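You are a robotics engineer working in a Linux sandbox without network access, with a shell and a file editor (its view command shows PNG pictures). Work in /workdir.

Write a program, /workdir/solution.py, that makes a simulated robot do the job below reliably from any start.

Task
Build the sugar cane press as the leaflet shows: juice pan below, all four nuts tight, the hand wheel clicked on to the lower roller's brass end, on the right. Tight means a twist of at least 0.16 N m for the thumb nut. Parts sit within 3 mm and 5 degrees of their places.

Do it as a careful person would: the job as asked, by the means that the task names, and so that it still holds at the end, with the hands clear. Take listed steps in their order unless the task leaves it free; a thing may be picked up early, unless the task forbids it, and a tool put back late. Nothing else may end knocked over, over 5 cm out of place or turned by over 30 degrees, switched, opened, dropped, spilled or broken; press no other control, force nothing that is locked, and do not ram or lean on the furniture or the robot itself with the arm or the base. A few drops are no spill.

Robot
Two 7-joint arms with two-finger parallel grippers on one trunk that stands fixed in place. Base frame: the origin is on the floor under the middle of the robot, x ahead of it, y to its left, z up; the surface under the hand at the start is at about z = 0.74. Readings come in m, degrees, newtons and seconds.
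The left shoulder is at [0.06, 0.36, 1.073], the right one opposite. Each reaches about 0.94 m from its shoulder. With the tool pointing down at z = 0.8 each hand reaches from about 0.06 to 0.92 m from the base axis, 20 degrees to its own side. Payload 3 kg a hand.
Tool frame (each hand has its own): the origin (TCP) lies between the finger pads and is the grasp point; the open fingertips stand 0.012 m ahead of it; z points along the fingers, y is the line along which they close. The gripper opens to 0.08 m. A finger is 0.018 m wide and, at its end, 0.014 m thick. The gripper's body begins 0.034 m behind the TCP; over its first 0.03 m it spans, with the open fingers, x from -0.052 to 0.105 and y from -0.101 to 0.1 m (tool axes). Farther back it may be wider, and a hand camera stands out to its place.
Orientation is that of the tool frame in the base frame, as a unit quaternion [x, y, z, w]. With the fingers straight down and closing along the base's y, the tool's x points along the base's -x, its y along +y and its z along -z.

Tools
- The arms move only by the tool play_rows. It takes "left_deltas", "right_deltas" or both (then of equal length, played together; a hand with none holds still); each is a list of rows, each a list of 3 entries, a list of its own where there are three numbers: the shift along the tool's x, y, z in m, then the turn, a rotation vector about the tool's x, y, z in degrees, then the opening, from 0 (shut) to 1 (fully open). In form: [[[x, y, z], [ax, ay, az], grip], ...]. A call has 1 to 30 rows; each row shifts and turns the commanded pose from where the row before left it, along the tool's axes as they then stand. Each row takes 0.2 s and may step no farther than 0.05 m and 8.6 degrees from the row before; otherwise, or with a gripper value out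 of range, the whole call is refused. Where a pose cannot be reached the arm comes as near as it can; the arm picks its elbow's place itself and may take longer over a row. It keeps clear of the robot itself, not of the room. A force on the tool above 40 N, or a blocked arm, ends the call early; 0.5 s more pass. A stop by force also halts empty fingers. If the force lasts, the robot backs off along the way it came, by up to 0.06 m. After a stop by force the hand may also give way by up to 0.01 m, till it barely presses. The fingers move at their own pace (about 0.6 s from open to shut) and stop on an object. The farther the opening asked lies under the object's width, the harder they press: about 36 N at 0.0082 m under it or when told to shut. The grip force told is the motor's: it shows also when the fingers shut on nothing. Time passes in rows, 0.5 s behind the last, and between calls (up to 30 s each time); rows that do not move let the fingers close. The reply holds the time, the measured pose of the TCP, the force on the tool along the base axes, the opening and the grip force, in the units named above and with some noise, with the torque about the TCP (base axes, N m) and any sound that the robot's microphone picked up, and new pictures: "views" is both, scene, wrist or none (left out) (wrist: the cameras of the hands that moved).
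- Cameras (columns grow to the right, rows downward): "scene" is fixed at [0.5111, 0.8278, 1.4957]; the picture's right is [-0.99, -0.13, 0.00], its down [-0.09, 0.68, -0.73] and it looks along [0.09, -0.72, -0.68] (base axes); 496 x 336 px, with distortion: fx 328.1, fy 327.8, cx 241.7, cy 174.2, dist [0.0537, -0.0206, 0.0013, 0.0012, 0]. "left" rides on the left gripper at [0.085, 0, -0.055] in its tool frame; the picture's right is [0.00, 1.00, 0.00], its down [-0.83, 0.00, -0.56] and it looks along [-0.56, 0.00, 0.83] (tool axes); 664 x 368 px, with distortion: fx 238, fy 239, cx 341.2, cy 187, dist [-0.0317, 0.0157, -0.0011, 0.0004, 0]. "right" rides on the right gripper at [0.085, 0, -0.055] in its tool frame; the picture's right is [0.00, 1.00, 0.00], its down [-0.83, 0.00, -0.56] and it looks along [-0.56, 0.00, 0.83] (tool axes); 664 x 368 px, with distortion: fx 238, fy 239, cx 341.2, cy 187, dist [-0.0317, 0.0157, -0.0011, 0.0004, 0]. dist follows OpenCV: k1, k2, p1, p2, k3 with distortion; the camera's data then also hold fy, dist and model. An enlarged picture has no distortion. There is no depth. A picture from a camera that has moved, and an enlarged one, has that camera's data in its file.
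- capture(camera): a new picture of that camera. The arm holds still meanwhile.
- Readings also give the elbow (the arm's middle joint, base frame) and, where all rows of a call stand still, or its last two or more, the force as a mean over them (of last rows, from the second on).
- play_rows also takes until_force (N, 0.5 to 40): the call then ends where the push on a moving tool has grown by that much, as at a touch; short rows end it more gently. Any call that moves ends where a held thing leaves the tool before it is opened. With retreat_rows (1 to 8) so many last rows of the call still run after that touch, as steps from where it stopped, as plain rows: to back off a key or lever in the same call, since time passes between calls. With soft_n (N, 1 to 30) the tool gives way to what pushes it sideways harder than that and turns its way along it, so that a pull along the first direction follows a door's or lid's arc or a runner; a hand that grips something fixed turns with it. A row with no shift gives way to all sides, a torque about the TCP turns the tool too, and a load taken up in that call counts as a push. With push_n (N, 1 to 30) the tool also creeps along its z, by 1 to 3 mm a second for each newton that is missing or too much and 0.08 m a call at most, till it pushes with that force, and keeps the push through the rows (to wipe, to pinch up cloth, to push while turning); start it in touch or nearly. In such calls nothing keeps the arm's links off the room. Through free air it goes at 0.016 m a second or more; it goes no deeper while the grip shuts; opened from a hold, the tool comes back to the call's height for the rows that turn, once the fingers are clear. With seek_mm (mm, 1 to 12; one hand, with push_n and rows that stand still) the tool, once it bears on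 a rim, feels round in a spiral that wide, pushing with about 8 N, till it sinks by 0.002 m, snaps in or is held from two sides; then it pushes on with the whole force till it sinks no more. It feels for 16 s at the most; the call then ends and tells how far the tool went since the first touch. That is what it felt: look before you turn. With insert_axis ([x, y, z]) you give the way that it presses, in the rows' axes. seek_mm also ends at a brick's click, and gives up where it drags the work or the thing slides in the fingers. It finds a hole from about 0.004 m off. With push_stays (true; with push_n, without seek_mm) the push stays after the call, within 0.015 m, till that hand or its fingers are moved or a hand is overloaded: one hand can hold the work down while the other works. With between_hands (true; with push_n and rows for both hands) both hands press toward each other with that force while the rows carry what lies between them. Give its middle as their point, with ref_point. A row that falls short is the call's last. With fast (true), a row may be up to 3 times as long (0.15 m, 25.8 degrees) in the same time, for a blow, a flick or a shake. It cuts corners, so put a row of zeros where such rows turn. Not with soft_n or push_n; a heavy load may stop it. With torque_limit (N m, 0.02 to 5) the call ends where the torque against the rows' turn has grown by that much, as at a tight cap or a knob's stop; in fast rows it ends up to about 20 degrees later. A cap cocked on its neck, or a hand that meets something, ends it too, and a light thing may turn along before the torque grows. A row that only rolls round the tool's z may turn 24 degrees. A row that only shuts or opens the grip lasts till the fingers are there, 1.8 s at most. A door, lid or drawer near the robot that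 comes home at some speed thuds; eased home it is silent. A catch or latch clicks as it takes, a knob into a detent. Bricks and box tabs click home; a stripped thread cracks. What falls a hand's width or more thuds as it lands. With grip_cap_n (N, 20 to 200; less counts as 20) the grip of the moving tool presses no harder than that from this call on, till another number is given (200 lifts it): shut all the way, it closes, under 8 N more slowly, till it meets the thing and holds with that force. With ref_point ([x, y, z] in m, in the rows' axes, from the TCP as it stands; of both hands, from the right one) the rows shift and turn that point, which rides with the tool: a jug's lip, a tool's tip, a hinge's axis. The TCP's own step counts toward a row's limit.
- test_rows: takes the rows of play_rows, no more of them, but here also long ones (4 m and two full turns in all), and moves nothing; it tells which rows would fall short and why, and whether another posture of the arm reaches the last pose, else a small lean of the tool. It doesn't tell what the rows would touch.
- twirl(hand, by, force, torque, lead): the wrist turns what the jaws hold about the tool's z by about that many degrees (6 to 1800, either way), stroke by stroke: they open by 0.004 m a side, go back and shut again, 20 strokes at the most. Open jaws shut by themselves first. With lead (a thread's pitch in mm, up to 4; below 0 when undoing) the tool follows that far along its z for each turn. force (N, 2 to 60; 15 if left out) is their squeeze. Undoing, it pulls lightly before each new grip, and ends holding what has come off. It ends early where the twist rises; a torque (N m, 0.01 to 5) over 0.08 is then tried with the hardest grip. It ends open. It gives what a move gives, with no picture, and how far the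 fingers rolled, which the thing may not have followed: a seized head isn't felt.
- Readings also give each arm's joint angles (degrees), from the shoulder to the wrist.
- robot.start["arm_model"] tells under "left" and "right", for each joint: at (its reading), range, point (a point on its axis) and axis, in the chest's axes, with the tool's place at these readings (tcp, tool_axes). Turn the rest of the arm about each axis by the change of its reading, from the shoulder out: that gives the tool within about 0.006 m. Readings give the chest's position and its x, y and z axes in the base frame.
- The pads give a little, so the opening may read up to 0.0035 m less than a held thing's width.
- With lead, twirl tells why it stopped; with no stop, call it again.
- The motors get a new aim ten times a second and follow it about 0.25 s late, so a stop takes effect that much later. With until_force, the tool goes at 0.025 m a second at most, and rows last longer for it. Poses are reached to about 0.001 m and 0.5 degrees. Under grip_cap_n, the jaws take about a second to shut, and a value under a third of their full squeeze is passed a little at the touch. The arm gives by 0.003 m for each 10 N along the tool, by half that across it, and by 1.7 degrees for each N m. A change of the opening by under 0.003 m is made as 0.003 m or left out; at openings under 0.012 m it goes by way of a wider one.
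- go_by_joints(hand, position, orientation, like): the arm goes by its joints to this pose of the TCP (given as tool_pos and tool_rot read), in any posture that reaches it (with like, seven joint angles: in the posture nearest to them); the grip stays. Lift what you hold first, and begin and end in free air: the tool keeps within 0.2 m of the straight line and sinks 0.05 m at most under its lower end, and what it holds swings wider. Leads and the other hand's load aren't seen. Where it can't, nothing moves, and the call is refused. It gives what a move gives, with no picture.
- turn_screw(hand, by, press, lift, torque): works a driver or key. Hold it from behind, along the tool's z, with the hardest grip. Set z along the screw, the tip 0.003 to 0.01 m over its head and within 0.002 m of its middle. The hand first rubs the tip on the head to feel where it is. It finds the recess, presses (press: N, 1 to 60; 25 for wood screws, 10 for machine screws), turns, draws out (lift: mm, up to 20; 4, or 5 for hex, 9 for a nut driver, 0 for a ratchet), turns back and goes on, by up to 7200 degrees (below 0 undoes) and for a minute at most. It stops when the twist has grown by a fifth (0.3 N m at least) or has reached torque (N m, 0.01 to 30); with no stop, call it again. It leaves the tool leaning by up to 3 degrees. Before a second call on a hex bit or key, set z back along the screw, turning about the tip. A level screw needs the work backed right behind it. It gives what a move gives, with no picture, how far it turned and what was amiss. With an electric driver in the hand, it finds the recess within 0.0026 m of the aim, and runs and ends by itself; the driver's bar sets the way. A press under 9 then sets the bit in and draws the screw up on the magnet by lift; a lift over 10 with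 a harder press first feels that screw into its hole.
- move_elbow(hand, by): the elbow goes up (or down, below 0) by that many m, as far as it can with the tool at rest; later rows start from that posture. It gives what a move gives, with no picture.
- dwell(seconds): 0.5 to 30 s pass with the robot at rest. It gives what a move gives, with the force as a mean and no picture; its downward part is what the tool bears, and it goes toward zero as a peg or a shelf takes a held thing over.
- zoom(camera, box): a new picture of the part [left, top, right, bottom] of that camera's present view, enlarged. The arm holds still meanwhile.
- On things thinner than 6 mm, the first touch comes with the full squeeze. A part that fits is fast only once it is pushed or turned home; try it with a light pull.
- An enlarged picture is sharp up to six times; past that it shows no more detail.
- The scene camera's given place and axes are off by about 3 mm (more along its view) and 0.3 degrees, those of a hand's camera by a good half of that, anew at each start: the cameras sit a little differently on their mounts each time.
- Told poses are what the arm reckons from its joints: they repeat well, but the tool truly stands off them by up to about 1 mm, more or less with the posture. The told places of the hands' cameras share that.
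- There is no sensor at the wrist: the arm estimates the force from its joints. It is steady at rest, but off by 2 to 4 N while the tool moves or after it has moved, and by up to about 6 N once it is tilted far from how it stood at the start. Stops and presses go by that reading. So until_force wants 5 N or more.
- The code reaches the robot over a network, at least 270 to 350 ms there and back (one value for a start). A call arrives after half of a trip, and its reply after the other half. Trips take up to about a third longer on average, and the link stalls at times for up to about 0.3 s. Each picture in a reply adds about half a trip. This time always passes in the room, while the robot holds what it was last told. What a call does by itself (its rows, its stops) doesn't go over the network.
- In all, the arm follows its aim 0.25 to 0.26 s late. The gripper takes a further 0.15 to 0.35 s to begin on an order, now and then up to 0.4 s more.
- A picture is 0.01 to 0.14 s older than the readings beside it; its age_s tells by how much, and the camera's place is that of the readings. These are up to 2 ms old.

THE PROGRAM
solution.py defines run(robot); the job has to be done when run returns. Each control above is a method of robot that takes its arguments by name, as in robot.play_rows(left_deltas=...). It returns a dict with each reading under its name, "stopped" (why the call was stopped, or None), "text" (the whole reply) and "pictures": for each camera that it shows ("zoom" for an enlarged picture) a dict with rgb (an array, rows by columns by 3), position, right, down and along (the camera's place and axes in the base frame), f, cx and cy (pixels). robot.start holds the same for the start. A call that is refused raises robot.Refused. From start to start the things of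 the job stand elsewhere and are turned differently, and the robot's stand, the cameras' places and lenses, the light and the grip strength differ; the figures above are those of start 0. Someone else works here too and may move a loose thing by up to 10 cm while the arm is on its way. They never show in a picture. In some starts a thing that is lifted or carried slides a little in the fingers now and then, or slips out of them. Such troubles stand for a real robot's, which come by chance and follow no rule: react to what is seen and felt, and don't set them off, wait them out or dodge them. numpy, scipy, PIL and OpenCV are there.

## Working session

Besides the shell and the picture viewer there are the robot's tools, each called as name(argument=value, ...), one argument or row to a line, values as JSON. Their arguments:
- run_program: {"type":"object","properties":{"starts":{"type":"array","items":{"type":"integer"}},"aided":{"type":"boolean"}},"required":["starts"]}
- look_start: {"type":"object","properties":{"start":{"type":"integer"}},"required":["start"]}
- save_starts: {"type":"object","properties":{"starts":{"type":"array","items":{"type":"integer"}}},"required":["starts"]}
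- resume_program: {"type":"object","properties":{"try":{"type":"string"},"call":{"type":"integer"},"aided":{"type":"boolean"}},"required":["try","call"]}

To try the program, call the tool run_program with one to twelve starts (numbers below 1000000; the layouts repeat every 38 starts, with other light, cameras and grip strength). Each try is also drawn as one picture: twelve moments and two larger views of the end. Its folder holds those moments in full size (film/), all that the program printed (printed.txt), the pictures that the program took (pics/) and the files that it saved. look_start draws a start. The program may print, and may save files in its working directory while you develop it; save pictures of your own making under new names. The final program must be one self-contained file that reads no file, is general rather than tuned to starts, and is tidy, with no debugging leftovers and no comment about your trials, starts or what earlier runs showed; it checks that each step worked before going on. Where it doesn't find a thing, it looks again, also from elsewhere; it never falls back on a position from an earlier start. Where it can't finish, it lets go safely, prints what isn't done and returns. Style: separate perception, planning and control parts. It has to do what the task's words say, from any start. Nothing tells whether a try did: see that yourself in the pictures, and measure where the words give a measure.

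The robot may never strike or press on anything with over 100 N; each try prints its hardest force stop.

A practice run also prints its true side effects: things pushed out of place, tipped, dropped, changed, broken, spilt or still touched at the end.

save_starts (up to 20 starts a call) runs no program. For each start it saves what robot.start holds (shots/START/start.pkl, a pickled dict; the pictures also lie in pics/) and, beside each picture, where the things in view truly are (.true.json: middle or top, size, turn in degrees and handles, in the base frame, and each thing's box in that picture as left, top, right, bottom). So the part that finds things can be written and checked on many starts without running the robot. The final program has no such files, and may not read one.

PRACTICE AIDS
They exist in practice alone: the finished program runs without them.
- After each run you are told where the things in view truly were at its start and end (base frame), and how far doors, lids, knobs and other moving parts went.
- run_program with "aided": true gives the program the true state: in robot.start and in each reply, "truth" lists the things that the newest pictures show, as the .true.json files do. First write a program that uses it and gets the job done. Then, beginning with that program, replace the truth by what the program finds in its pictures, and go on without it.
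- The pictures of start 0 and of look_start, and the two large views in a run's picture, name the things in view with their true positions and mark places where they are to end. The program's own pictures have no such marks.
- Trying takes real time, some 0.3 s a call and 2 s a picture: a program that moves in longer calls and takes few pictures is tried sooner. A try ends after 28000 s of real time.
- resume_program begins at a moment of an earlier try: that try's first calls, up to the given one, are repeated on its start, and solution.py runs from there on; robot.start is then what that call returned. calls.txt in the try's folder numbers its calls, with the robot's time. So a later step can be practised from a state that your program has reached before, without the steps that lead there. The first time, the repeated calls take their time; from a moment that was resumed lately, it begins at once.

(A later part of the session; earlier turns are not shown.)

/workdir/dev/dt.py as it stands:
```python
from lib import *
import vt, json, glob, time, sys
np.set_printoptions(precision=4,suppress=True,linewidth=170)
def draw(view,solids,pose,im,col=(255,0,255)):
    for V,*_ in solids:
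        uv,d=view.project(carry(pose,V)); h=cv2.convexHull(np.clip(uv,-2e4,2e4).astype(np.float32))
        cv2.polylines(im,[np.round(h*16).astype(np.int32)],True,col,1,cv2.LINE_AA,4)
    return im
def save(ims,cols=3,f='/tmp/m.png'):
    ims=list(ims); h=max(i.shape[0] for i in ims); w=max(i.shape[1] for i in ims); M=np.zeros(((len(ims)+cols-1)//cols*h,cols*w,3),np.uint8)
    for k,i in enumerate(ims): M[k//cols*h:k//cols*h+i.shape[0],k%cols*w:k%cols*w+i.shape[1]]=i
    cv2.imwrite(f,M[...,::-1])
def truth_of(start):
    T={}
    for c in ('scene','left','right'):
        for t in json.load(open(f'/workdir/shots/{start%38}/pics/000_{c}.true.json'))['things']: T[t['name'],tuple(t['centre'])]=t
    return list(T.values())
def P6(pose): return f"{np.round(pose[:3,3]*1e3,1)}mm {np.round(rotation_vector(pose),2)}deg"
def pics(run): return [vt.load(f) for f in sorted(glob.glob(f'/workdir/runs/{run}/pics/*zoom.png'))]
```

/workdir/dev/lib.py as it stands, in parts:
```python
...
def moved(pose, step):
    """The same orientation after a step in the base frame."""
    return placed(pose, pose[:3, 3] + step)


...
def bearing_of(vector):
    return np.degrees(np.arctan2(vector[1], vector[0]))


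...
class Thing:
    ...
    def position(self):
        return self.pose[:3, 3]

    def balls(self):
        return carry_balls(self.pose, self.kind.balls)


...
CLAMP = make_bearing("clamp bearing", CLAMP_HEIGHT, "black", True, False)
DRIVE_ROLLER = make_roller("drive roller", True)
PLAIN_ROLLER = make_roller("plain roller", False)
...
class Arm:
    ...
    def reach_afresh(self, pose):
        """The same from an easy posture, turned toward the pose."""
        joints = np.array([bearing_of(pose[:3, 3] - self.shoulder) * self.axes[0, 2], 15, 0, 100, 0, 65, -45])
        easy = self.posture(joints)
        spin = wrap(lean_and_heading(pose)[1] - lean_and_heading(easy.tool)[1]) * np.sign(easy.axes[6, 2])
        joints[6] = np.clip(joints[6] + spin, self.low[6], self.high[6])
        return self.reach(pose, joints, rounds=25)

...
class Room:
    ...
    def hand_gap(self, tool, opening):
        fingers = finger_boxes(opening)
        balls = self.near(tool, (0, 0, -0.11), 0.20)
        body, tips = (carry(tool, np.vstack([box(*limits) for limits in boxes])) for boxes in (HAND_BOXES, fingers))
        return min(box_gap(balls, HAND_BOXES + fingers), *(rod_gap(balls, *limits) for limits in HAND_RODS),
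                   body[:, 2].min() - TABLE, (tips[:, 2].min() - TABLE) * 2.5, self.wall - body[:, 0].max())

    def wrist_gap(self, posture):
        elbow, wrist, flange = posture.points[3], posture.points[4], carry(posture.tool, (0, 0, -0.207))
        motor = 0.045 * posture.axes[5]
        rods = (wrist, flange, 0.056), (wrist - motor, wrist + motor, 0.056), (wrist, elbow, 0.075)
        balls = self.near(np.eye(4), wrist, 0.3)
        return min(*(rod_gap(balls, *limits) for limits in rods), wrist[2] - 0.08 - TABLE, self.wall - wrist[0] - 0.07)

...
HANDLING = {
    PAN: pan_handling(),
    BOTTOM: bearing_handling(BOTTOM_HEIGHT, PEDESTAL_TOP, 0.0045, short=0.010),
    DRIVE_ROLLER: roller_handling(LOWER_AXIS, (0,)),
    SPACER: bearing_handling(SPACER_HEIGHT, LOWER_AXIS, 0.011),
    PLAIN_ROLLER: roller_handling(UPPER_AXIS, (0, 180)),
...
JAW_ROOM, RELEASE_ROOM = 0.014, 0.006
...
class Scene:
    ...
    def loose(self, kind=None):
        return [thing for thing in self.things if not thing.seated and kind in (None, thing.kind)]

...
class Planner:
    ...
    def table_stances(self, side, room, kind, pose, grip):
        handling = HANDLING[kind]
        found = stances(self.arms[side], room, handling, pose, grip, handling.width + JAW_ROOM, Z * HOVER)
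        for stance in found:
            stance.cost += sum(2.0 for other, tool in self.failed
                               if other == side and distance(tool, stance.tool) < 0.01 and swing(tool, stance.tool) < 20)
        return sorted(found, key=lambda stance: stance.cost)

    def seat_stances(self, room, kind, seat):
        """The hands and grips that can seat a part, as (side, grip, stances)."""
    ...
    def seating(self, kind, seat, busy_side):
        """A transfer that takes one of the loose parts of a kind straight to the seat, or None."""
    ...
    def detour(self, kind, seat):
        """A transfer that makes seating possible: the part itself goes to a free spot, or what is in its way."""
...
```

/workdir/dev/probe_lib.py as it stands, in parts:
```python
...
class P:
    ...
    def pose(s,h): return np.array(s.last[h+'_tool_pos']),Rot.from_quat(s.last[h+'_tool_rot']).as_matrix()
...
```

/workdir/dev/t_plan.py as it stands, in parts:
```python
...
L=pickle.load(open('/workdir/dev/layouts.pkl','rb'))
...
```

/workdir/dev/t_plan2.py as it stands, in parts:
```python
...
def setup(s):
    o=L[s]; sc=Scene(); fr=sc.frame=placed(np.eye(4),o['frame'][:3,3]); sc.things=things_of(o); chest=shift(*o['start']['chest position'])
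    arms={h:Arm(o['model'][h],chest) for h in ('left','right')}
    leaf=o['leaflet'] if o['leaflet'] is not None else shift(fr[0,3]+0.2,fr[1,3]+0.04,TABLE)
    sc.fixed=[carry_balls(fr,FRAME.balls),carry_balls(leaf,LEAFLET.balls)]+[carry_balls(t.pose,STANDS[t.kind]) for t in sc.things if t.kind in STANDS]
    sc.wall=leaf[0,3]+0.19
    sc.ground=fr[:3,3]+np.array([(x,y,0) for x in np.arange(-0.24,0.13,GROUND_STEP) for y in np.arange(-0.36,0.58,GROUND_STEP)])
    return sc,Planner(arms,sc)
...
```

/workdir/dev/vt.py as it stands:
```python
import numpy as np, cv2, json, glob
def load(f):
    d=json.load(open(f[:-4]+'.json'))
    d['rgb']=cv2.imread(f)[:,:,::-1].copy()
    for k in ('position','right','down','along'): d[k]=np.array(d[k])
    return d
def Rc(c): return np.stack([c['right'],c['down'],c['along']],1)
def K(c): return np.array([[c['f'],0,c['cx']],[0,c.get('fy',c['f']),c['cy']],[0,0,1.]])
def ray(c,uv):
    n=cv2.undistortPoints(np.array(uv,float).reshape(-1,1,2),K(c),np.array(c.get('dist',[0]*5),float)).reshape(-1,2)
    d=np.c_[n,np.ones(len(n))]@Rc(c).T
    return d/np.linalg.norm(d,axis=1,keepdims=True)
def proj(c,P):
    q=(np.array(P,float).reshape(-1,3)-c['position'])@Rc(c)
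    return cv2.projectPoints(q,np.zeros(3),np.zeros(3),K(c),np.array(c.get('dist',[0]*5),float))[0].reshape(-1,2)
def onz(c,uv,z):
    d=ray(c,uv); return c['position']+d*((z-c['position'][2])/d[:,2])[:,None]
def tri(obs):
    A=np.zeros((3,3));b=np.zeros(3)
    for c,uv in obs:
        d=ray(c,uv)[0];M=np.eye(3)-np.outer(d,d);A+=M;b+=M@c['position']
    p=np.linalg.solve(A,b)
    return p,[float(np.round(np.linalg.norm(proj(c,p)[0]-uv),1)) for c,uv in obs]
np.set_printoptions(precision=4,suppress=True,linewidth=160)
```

```bash
cd /workdir/dev; export OMP_NUM_THREADS=1; cat > t_diag.py <<'E'
from t_plan3 import *
def why(arm,room,tool,op):
    p=arm.reach_afresh(tool); return 'gap %.4f'%room.hand_gap(tool,op), None if p is None else (p.joints.round(0),round(room.wrist_gap(p),3))
def diag(sc,P,k,seat):
    H=HANDLING[k]
    for t in sc.loose(k):
        room=sc.room(t); ss=P.seat_stances(room,k,seat); bare=P.seat_stances(sc.room(*sc.loose()),k,seat)
        print('   ',k.name,'rel',(t.position-sc.frame[:3,3])[:2].round(3),'abs',t.position[:2].round(3),'yaw',round(bearing_of(t.pose[:3,0])),'seat',seat[:2,3],'puts',[(s,len(p)) for s,g,p in ss],'bare',[(s,len(p)) for s,g,p in bare],
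          'takes',[(s,len(P.table_stances(s,room,k,t.pose,g))) for s in P.arms for g in H.grips],'spare',[sum(len(P.table_stances(s,room,k,t.pose,g)) for g in H.spare_grips) for s in P.arms])
        if not bare:
            for s in P.arms: print('       ',s,why(P.arms[s],sc.room(*sc.loose()),moved(sc.frame@seat@H.grips[0],H.entry/np.linalg.norm(H.entry)*H.short),H.width+RELEASE_ROOM))
if __name__=='__main__':
  for s in map(int,sys.argv[1:]) if sys.argv[1:] else L:
    sc,P=setup(s); busy=None; print(s,sc.frame[:2,3].round(3))
    for k,H in HANDLING.items():
        for seat in H.seats:
            for i in range(4):
                tr=P.seating(k,seat,busy)
                if tr: break
                d=P.detour(k,seat)
                if not d: break
                d.thing.pose=d.put.part
            if tr is None: t=sc.loose(k)[0]; diag(sc,P,k,seat)
            else: t=tr.thing; busy=tr.side
            t.pose=sc.frame@seat; t.seated=True
E
(python t_diag.py 1 2 5 7 9 10 16 19 > /tmp/p0.txt & python t_diag.py 11 12 13 17 18 20 28 34 > /tmp/p1.txt; wait); cat /tmp/p0.txt /tmp/p1.txt | sed "s/'left'/L/g; s/'right'/R/g" | cut -c1-260
```

```text
1 [0.556 0.089]
    spacer bearing rel [0.118 0.143] abs [0.674 0.232] yaw 5 seat [0.    0.062] puts [(L, 2), (L, 2), (R, 1), (R, 1)] bare [(L, 2), (L, 2), (R, 1), (R, 1)] takes [(L, 0), (L, 0), (R, 0), (R, 0)] spare [16, 0]
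    clamp bearing rel [ 0.114 -0.071] abs [0.67  0.018] yaw -122 seat [0.    0.062] puts [(L, 2), (L, 2), (R, 1), (R, 1)] bare [(L, 2), (L, 2), (R, 1), (R, 1)] takes [(L, 0), (L, 0), (R, 0), (R, 0)] spare [0, 0]
2 [0.707 0.038]
    hand wheel rel [ 0.066 -0.238] abs [ 0.773 -0.2  ] yaw 35 seat [ 0.     -0.0955] puts [(L, 2), (R, 1)] bare [(L, 2), (R, 1)] takes [(L, 0), (L, 0), (R, 1), (R, 7)] spare [0, 0]
5 [ 0.757 -0.008]
    plain roller rel [0.123 0.256] abs [0.88  0.248] yaw -2 seat [0. 0.] puts [(L, 4), (L, 4), (R, 4), (R, 4)] bare [(L, 4), (L, 4), (R, 4), (R, 4)] takes [(L, 0), (L, 0), (R, 0), (R, 0)] spare [0, 0]
    clamp bearing rel [-0.067  0.109] abs [0.69  0.101] yaw 14 seat [0.    0.062] puts [(L, 1), (L, 1), (R, 1), (R, 1)] bare [(L, 1), (L, 1), (R, 1), (R, 1)] takes [(L, 0), (L, 0), (R, 0), (R, 0)] spare [0, 0]
    hand wheel rel [ 0.039 -0.192] abs [ 0.796 -0.2  ] yaw -29 seat [ 0.     -0.0955] puts [(L, 2)] bare [(L, 2)] takes [(L, 0), (L, 0), (R, 3), (R, 3)] spare [0, 0]
7 [0.656 0.138]
    thumb nut rel [-0.096 -0.408] abs [ 0.56 -0.27] yaw -32 seat [-0.03   0.062] puts [(L, 6)] bare [(L, 6)] takes [(L, 0), (R, 21)] spare [34, 71]
9 [0.653 0.089]
    bottom bearing rel [0.131 0.144] abs [0.784 0.233] yaw -157 seat [ 0.    -0.062] puts [] bare [(L, 1), (L, 1), (R, 1), (R, 1)] takes [(L, 0), (L, 0), (R, 0), (R, 0)] spare [0, 0]
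    bottom bearing rel [-0.171  0.417] abs [0.482 0.506] yaw 72 seat [ 0.    -0.062] puts [] bare [(L, 1), (L, 1), (R, 1), (R, 1)] takes [(L, 2), (L, 2), (R, 0), (R, 0)] spare [28, 0]
    spacer bearing rel [-0.198  0.179] abs [0.455 0.268] yaw -44 seat [0.    0.062] puts [(L, 1), (R, 1), (R, 1)] bare [(L, 1), (R, 1), (R, 1)] takes [(L, 0), (L, 0), (R, 0), (R, 0)] spare [19, 27]
10 [0.808 0.14 ]
    juice pan rel [-0.02  -0.358] abs [ 0.788 -0.218] yaw 27 seat [0. 0.] puts [(L, 1), (L, 1)] bare [(L, 1), (L, 1)] takes [(L, 0), (L, 0), (R, 1), (R, 1)] spare [0, 16]
    plain roller rel [0.102 0.247] abs [0.91  0.387] yaw 1 seat [0. 0.] puts [(L, 6), (L, 6)] bare [(L, 6), (L, 6)] takes [(L, 0), (L, 0), (R, 0), (R, 0)] spare [0, 0]
    thumb nut rel [-0.195 -0.066] abs [0.613 0.074] yaw 179 seat [ 0.03  -0.062] puts [] bare [] takes [(L, 21), (R, 21)] spare [71, 64]
        left ('gap 0.0071', None)
        right ('gap 0.0071', None)
    thumb nut rel [-0.145 -0.09 ] abs [0.663 0.05 ] yaw 27 seat [ 0.03  -0.062] puts [] bare [] takes [(L, 16), (R, 14)] spare [32, 32]
        left ('gap 0.0071', None)
        right ('gap 0.0071', None)
    thumb nut rel [-0.172 -0.169] abs [ 0.636 -0.029] yaw -4 seat [ 0.03  -0.062] puts [] bare [] takes [(L, 21), (R, 21)] spare [59, 68]
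        left ('gap 0.0071', None)
        right ('gap 0.0071', None)
    thumb nut rel [-0.182 -0.327] abs [ 0.626 -0.187] yaw -83 seat [ 0.03  -0.062] puts [] bare [] takes [(L, 20), (R, 21)] spare [43, 76]
        left ('gap 0.0071', None)
        right ('gap 0.0071', None)
16 [0.654 0.142]
    bottom bearing rel [-0.164  0.29 ] abs [0.49  0.432] yaw 10 seat [0.    0.062] puts [(L, 1), (R, 1), (R, 1)] bare [(L, 1), (R, 1), (R, 1)] takes [(L, 0), (L, 0), (R, 0), (R, 0)] spare [25, 0]
19 [ 0.558 -0.011]
    bottom bearing rel [-0.21   0.495] abs [0.348 0.484] yaw 180 seat [ 0.    -0.062] puts [(R, 1), (R, 1)] bare [(L, 1), (L, 1), (R, 2), (R, 2)] takes [(L, 1), (L, 1), (R, 0), (R, 0)] spare [16, 0]
    bottom bearing rel [-0.189  0.248] abs [0.369 0.237] yaw 66 seat [ 0.    -0.062] puts [(R, 1), (R, 1)] bare [(L, 1), (L, 1), (R, 2), (R, 2)] takes [(L, 0), (L, 0), (R, 0), (R, 0)] spare [10, 22]
11 [0.656 0.037]
    bottom bearing rel [0.142 0.071] abs [0.798 0.108] yaw -80 seat [0.    0.062] puts [(L, 1), (L, 1), (R, 1), (R, 1)] bare [(L, 1), (L, 1), (R, 1), (R, 1)] takes [(L, 0), (L, 0), (R, 0), (R, 0)] spare [0, 0]
    spacer bearing rel [-0.037  0.22 ] abs [0.619 0.257] yaw -31 seat [0.    0.062] puts [(L, 1), (L, 1), (R, 1), (R, 1)] bare [(L, 1), (L, 1), (R, 1), (R, 1)] takes [(L, 0), (L, 0), (R, 0), (R, 0)] spare [22, 0]
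12 [0.657 0.038]
    bottom bearing rel [0.216 0.315] abs [0.873 0.353] yaw 168 seat [0.    0.062] puts [(L, 1), (L, 1), (R, 1), (R, 1)] bare [(L, 1), (L, 1), (R, 1), (R, 1)] takes [(L, 0), (L, 0), (R, 0), (R, 0)] spare [4, 0]
    spacer bearing rel [0.123 0.168] abs [0.78  0.206] yaw 78 seat [0.    0.062] puts [(L, 1), (L, 1), (R, 1), (R, 1)] bare [(L, 1), (L, 1), (R, 1), (R, 1)] takes [(L, 0), (L, 0), (R, 0), (R, 0)] spare [0, 0]
13 [0.604 0.036]
    clamp bearing rel [ 0.031 -0.128] abs [ 0.635 -0.092] yaw -179 seat [0.    0.062] puts [(L, 2), (L, 2), (R, 1), (R, 1)] bare [(L, 2), (L, 2), (R, 1), (R, 1)] takes [(L, 0), (L, 0), (R, 0), (R, 0)] spare [0, 0]
17 [ 0.657 -0.008]
    bottom bearing rel [0.044 0.329] abs [0.701 0.321] yaw -178 seat [0.    0.062] puts [(L, 1), (L, 1), (R, 1), (R, 1)] bare [(L, 1), (L, 1), (R, 1), (R, 1)] takes [(L, 0), (L, 0), (R, 0), (R, 0)] spare [13, 0]
    spacer bearing rel [0.128 0.1  ] abs [0.785 0.092] yaw -134 seat [0.    0.062] puts [(L, 1), (L, 1), (R, 1), (R, 1)] bare [(L, 1), (L, 1), (R, 1), (R, 1)] takes [(L, 0), (L, 0), (R, 0), (R, 0)] spare [8, 0]
    clamp bearing rel [ 0.06  -0.134] abs [ 0.717 -0.142] yaw 47 seat [0.    0.062] puts [(L, 1), (L, 1), (R, 1), (R, 1)] bare [(L, 1), (L, 1), (R, 1), (R, 1)] takes [(L, 0), (L, 0), (R, 0), (R, 0)] spare [0, 0]
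18 [ 0.757 -0.06 ]
    bottom bearing rel [-0.096  0.265] abs [0.661 0.205] yaw 179 seat [0.    0.062] puts [(L, 1), (L, 1), (R, 1), (R, 1)] bare [(L, 1), (L, 1), (R, 1), (R, 1)] takes [(L, 0), (L, 0), (R, 0), (R, 0)] spare [25, 9]
    thumb nut rel [-0.134 -0.125] abs [ 0.623 -0.185] yaw -129 seat [0.03  0.062] puts [] bare [] takes [(L, 16), (R, 15)] spare [26, 36]
        left ('gap 0.0071', None)
        right ('gap 0.0071', None)
    thumb nut rel [-0.206 -0.134] abs [ 0.551 -0.194] yaw 118 seat [0.03  0.062] puts [] bare [] takes [(L, 21), (R, 21)] spare [57, 70]
        left ('gap 0.0071', None)
        right ('gap 0.0071', None)
    thumb nut rel [-0.191 -0.208] abs [ 0.566 -0.268] yaw -116 seat [0.03  0.062] puts [] bare [] takes [(L, 0), (R, 20)] spare [34, 68]
        left ('gap 0.0071', None)
        right ('gap 0.0071', None)
    hand wheel rel [ 0.01  -0.209] abs [ 0.767 -0.269] yaw 0 seat [ 0.     -0.0955] puts [(L, 2), (L, 1)] bare [(L, 2), (L, 1)] takes [(L, 0), (L, 0), (R, 6), (R, 6)] spare [0, 0]
20 [ 0.706 -0.062]
    bottom bearing rel [0.114 0.14 ] abs [0.82  0.078] yaw -162 seat [0.    0.062] puts [(L, 1), (L, 1), (R, 1), (R, 1)] bare [(L, 1), (L, 1), (R, 1), (R, 1)] takes [(L, 0), (L, 0), (R, 0), (R, 0)] spare [0, 0]
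    thumb nut rel [ 0.017 -0.137] abs [ 0.723 -0.199] yaw 141 seat [-0.03   0.062] puts [(L, 6), (R, 6)] bare [(L, 6), (R, 6)] takes [(L, 0), (R, 0)] spare [0, 0]
    hand wheel rel [ 0.001 -0.228] abs [ 0.707 -0.29 ] yaw 22 seat [ 0.     -0.0955] puts [(L, 2)] bare [(L, 2)] takes [(L, 0), (L, 0), (R, 5), (R, 8)] spare [0, 0]
28 [0.606 0.04 ]
    bottom bearing rel [-0.169  0.085] abs [0.437 0.125] yaw -141 seat [0.    0.062] puts [(L, 2), (L, 1), (R, 1), (R, 1)] bare [(L, 2), (L, 1), (R, 1), (R, 1)] takes [(L, 0), (L, 0), (R, 0), (R, 0)] spare [22, 23]
34 [ 0.755 -0.008]
    bottom bearing rel [0.151 0.131] abs [0.906 0.123] yaw -99 seat [0.    0.062] puts [(L, 1), (L, 1), (R, 1), (R, 1)] bare [(L, 1), (L, 1), (R, 1), (R, 1)] takes [(L, 0), (L, 0), (R, 0), (R, 0)] spare [0, 0]
    clamp bearing rel [-0.031 -0.185] abs [ 0.724 -0.193] yaw -83 seat [0.    0.062] puts [(L, 1), (L, 1), (R, 1), (R, 1)] bare [(L, 1), (L, 1), (R, 1), (R, 1)] takes [(L, 0), (L, 0), (R, 0), (R, 0)] spare [0, 0]
    hand wheel rel [ 0.08  -0.223] abs [ 0.835 -0.231] yaw -26 seat [ 0.     -0.0955] puts [(L, 2)] bare [(L, 2)] takes [(L, 0), (L, 0), (R, 4), (R, 4)] spare [0, 0]
```

```bash
cd /workdir/dev; export OMP_NUM_THREADS=1; cat layouts.py; cat > top.py <<'E'
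from t_plan2 import *
COL={'juice pan':(160,160,160),'bottom bearing':(255,255,255),'spacer bearing':(60,90,255),'clamp bearing':(0,0,0),'thumb nut':(255,200,0),'hand wheel':(255,0,0),'drive roller':(200,120,0),'plain roller':(0,200,200)}
def top(sc,label='',k=420):
    im=np.full((int(0.66*k),int(1.1*k),3),(150,120,90),np.uint8); f=sc.frame[:3,3]
    def px(p): return int((0.62-(p[1]-f[1]))*k),int((0.36-(p[0]-f[0]))*k)
    for i,b in enumerate(sc.fixed+list(sc.stands.values())):
        for p in b: cv2.circle(im,px(p),1,(0,130,0) if i==0 else (220,200,220),-1)
    for t in sc.things:
        for p in t.balls(): cv2.circle(im,px(p),1,COL[t.kind.name],-1)
    for sy in (0.36,-0.36): cv2.circle(im,px((0.06,sy)),int(0.80*k),(255,255,0),1)
    cv2.putText(im,label,(5,20),0,0.6,(255,255,255),1); return im
if __name__=='__main__':
    save([top(setup(s)[0],f"{s} {L[s]['frame'][:2,3].round(2)} {L[s]['leaflet'] is not None}") for s in map(int,sys.argv[1:])],3)
E
python top.py 1 5 9 10 11 12 13 17 18 20 25 34
```

```text
from dt import *
import pickle
def undist(p):
    K=np.array([[p['f'],0,p['cx']],[0,p['fy'],p['cy']],[0,0,1]]); N=K.copy(); N[1,1]=p['f']
    q=dict(p); q['rgb']=cv2.undistort(p['rgb'],K,np.array(p['dist']),None,N); return q
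out={}
for s in range(38):
    d=pickle.load(open(f'/workdir/shots/{s}/start.pkl','rb')); T=truth_of(s)
    V=[View(undist(d['pictures'][h]),np.eye(4),table_tone(d['pictures'][h]['rgb']),0.08) for h in ('left','right')]
    sc=View(undist(d['pictures']['scene']),np.eye(4),table_tone(d['pictures']['left']['rgb']),0.08); sc.hidden[:]=0
    F=[f for v in V+[sc] for f in search(v,[FRAME])]
    if not F: print(s,'none'); continue
    fr=max(F,key=lambda f:f[2])[1]; fr=placed(np.eye(4),fr[:3,3])
    fr=fit(V,FRAME.solids,fr,(0.01,0.01,0,0,0,2),(0.006,0.003)).pose
    L=[t for t in T if t['name']=='leaflet']; L=min(L,key=lambda t:abs(t['centre'][1]-fr[1,3])) if L else None
    print(s,fr[:2,3].round(3),round(max(f[2] for f in F),2),len([t for t in T if t['name'] in [k.name for k in LOOSE_KINDS]]),None if L is None else (np.array(L['centre'])-fr[:3,3]).round(3), L and L['size'])
    out[s]=dict(frame=fr,truth=T,model=d['arm_model'],start={k:v for k,v in d.items() if k!='pictures'})
pickle.dump(out,open('/workdir/dev/layouts.pkl','wb'))
print(set(t['name'] for o in out.values() for t in o['truth']))
print([t for t in out[0]['truth'] if t['name'] in('roller rest','wheel holder','leaflet')])
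```

View /tmp/m.png

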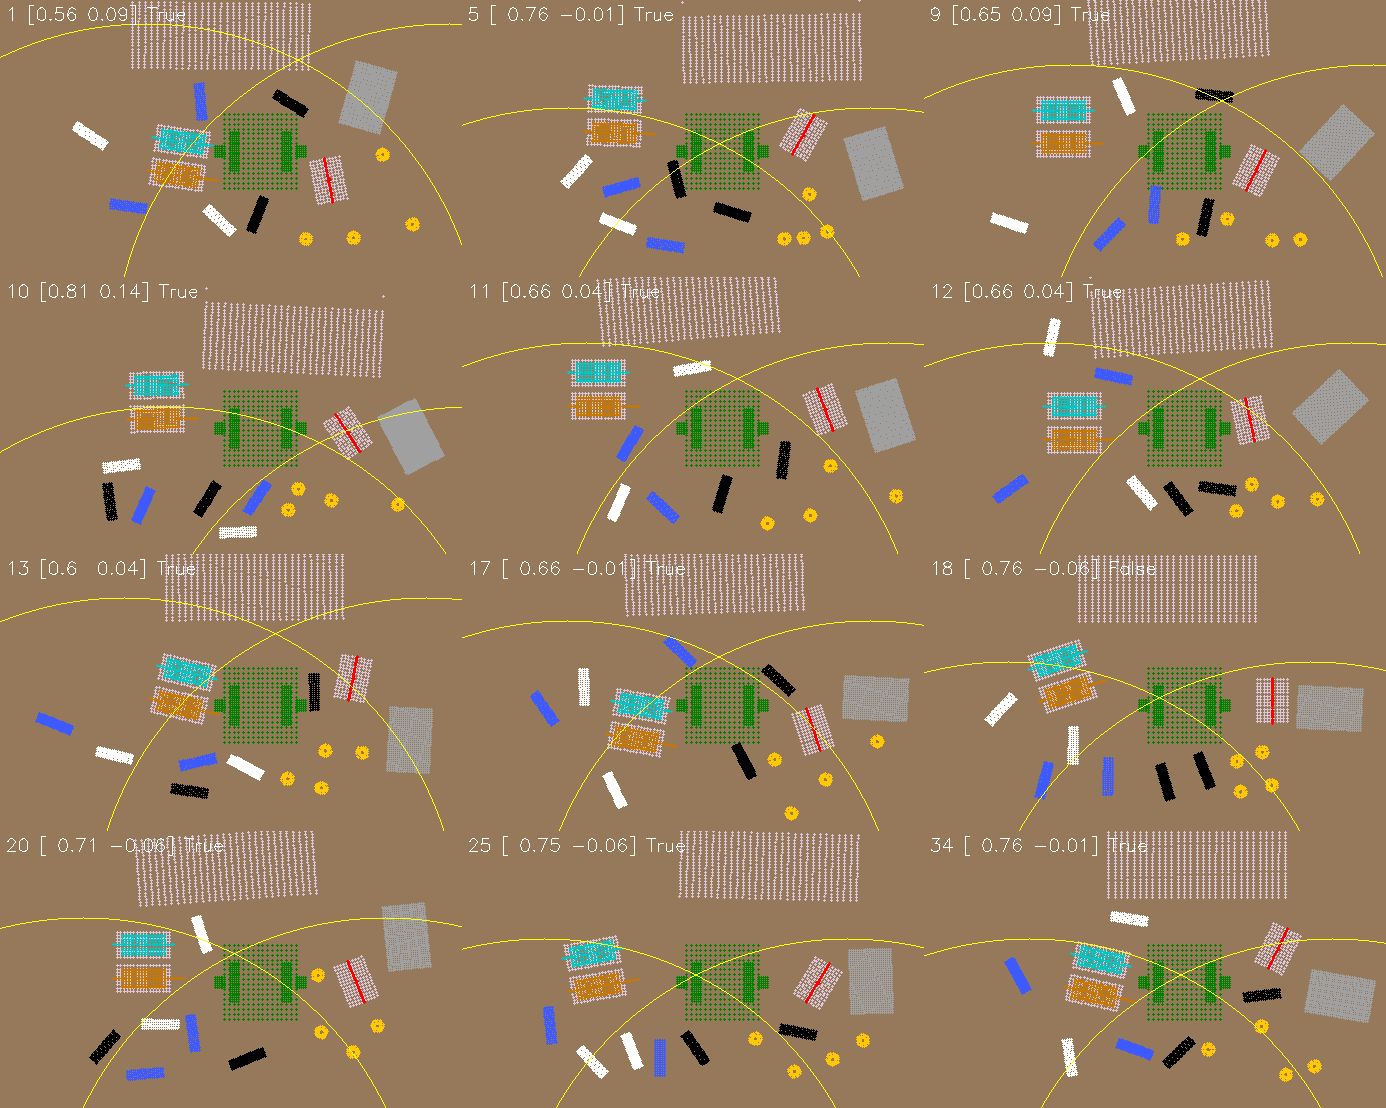

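```bash
cd /workdir/dev; python - <<'E'
from dt import *
ims=[]
for s,c in ((5,'left'),(13,'right'),(10,'left'),(34,'left'),(17,'left'),(20,'left')):
    im=cv2.imread(f'/workdir/shots/{s}/pics/000_{c}.png')[...,::-1].copy(); cv2.putText(im,str(s),(5,20),0,0.7,(255,0,0),2); ims.append(im)
save(ims,2)
for t in truth_of(5): print(t) if t['name'] in ('clamp bearing','hand wheel','thumb nut','bottom bearing') else None
E
```

```text
{'name': 'bottom bearing', 'centre': [0.708, 0.339, 0.751], 'size': [0.02, 0.084, 0.022], 'yaw': -132.0, 'tilt': 0, 'foot_top_z': [0.74, 0.762], 'box': [620, 170, 685, 206]}
{'name': 'bottom bearing', 'centre': [0.583, 0.241, 0.751], 'size': [0.02, 0.084, 0.022], 'yaw': -21.0, 'tilt': 0, 'foot_top_z': [0.74, 0.762], 'box': [620, 116, 681, 146]}
{'name': 'clamp bearing', 'centre': [0.69, 0.101, 0.756], 'size': [0.02, 0.084, 0.032], 'yaw': -76.0, 'tilt': 0, 'foot_top_z': [0.74, 0.772], 'box': [527, 161, 558, 205]}
{'name': 'clamp bearing', 'centre': [0.611, -0.031, 0.756], 'size': [0.02, 0.084, 0.032], 'yaw': -17.0, 'tilt': 0, 'foot_top_z': [0.74, 0.772], 'box': [465, 132, 519, 162]}
{'name': 'thumb nut', 'centre': [0.55, -0.201, 0.748], 'size': [0.028, 0.028, 0.017], 'yaw': -6.0, 'tilt': 0, 'foot_top_z': [0.74, 0.757], 'box': [393, 103, 411, 121]}
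{'name': 'thumb nut', 'centre': [0.548, -0.155, 0.748], 'size': [0.028, 0.028, 0.017], 'yaw': 171.0, 'tilt': 0, 'foot_top_z': [0.74, 0.757], 'box': [421, 101, 439, 120]}
{'name': 'thumb nut', 'centre': [0.654, -0.215, 0.748], 'size': [0.028, 0.028, 0.017], 'yaw': -161.0, 'tilt': 0, 'foot_top_z': [0.74, 0.757], 'box': [380, 159, 395, 174]}
{'name': 'thumb nut', 'centre': [0.565, -0.257, 0.748], 'size': [0.028, 0.028, 0.017], 'yaw': -50.0, 'tilt': 0, 'foot_top_z': [0.74, 0.757], 'box': [360, 112, 377, 129]}
{'name': 'hand wheel', 'centre': [0.796, -0.2, 0.805], 'size': [0.119, 0.119, 0.031], 'yaw': 61.0, 'tilt': 92, 'foot_top_z': [0.745, 0.865], 'box': [374, 213, 412, 268]}
```

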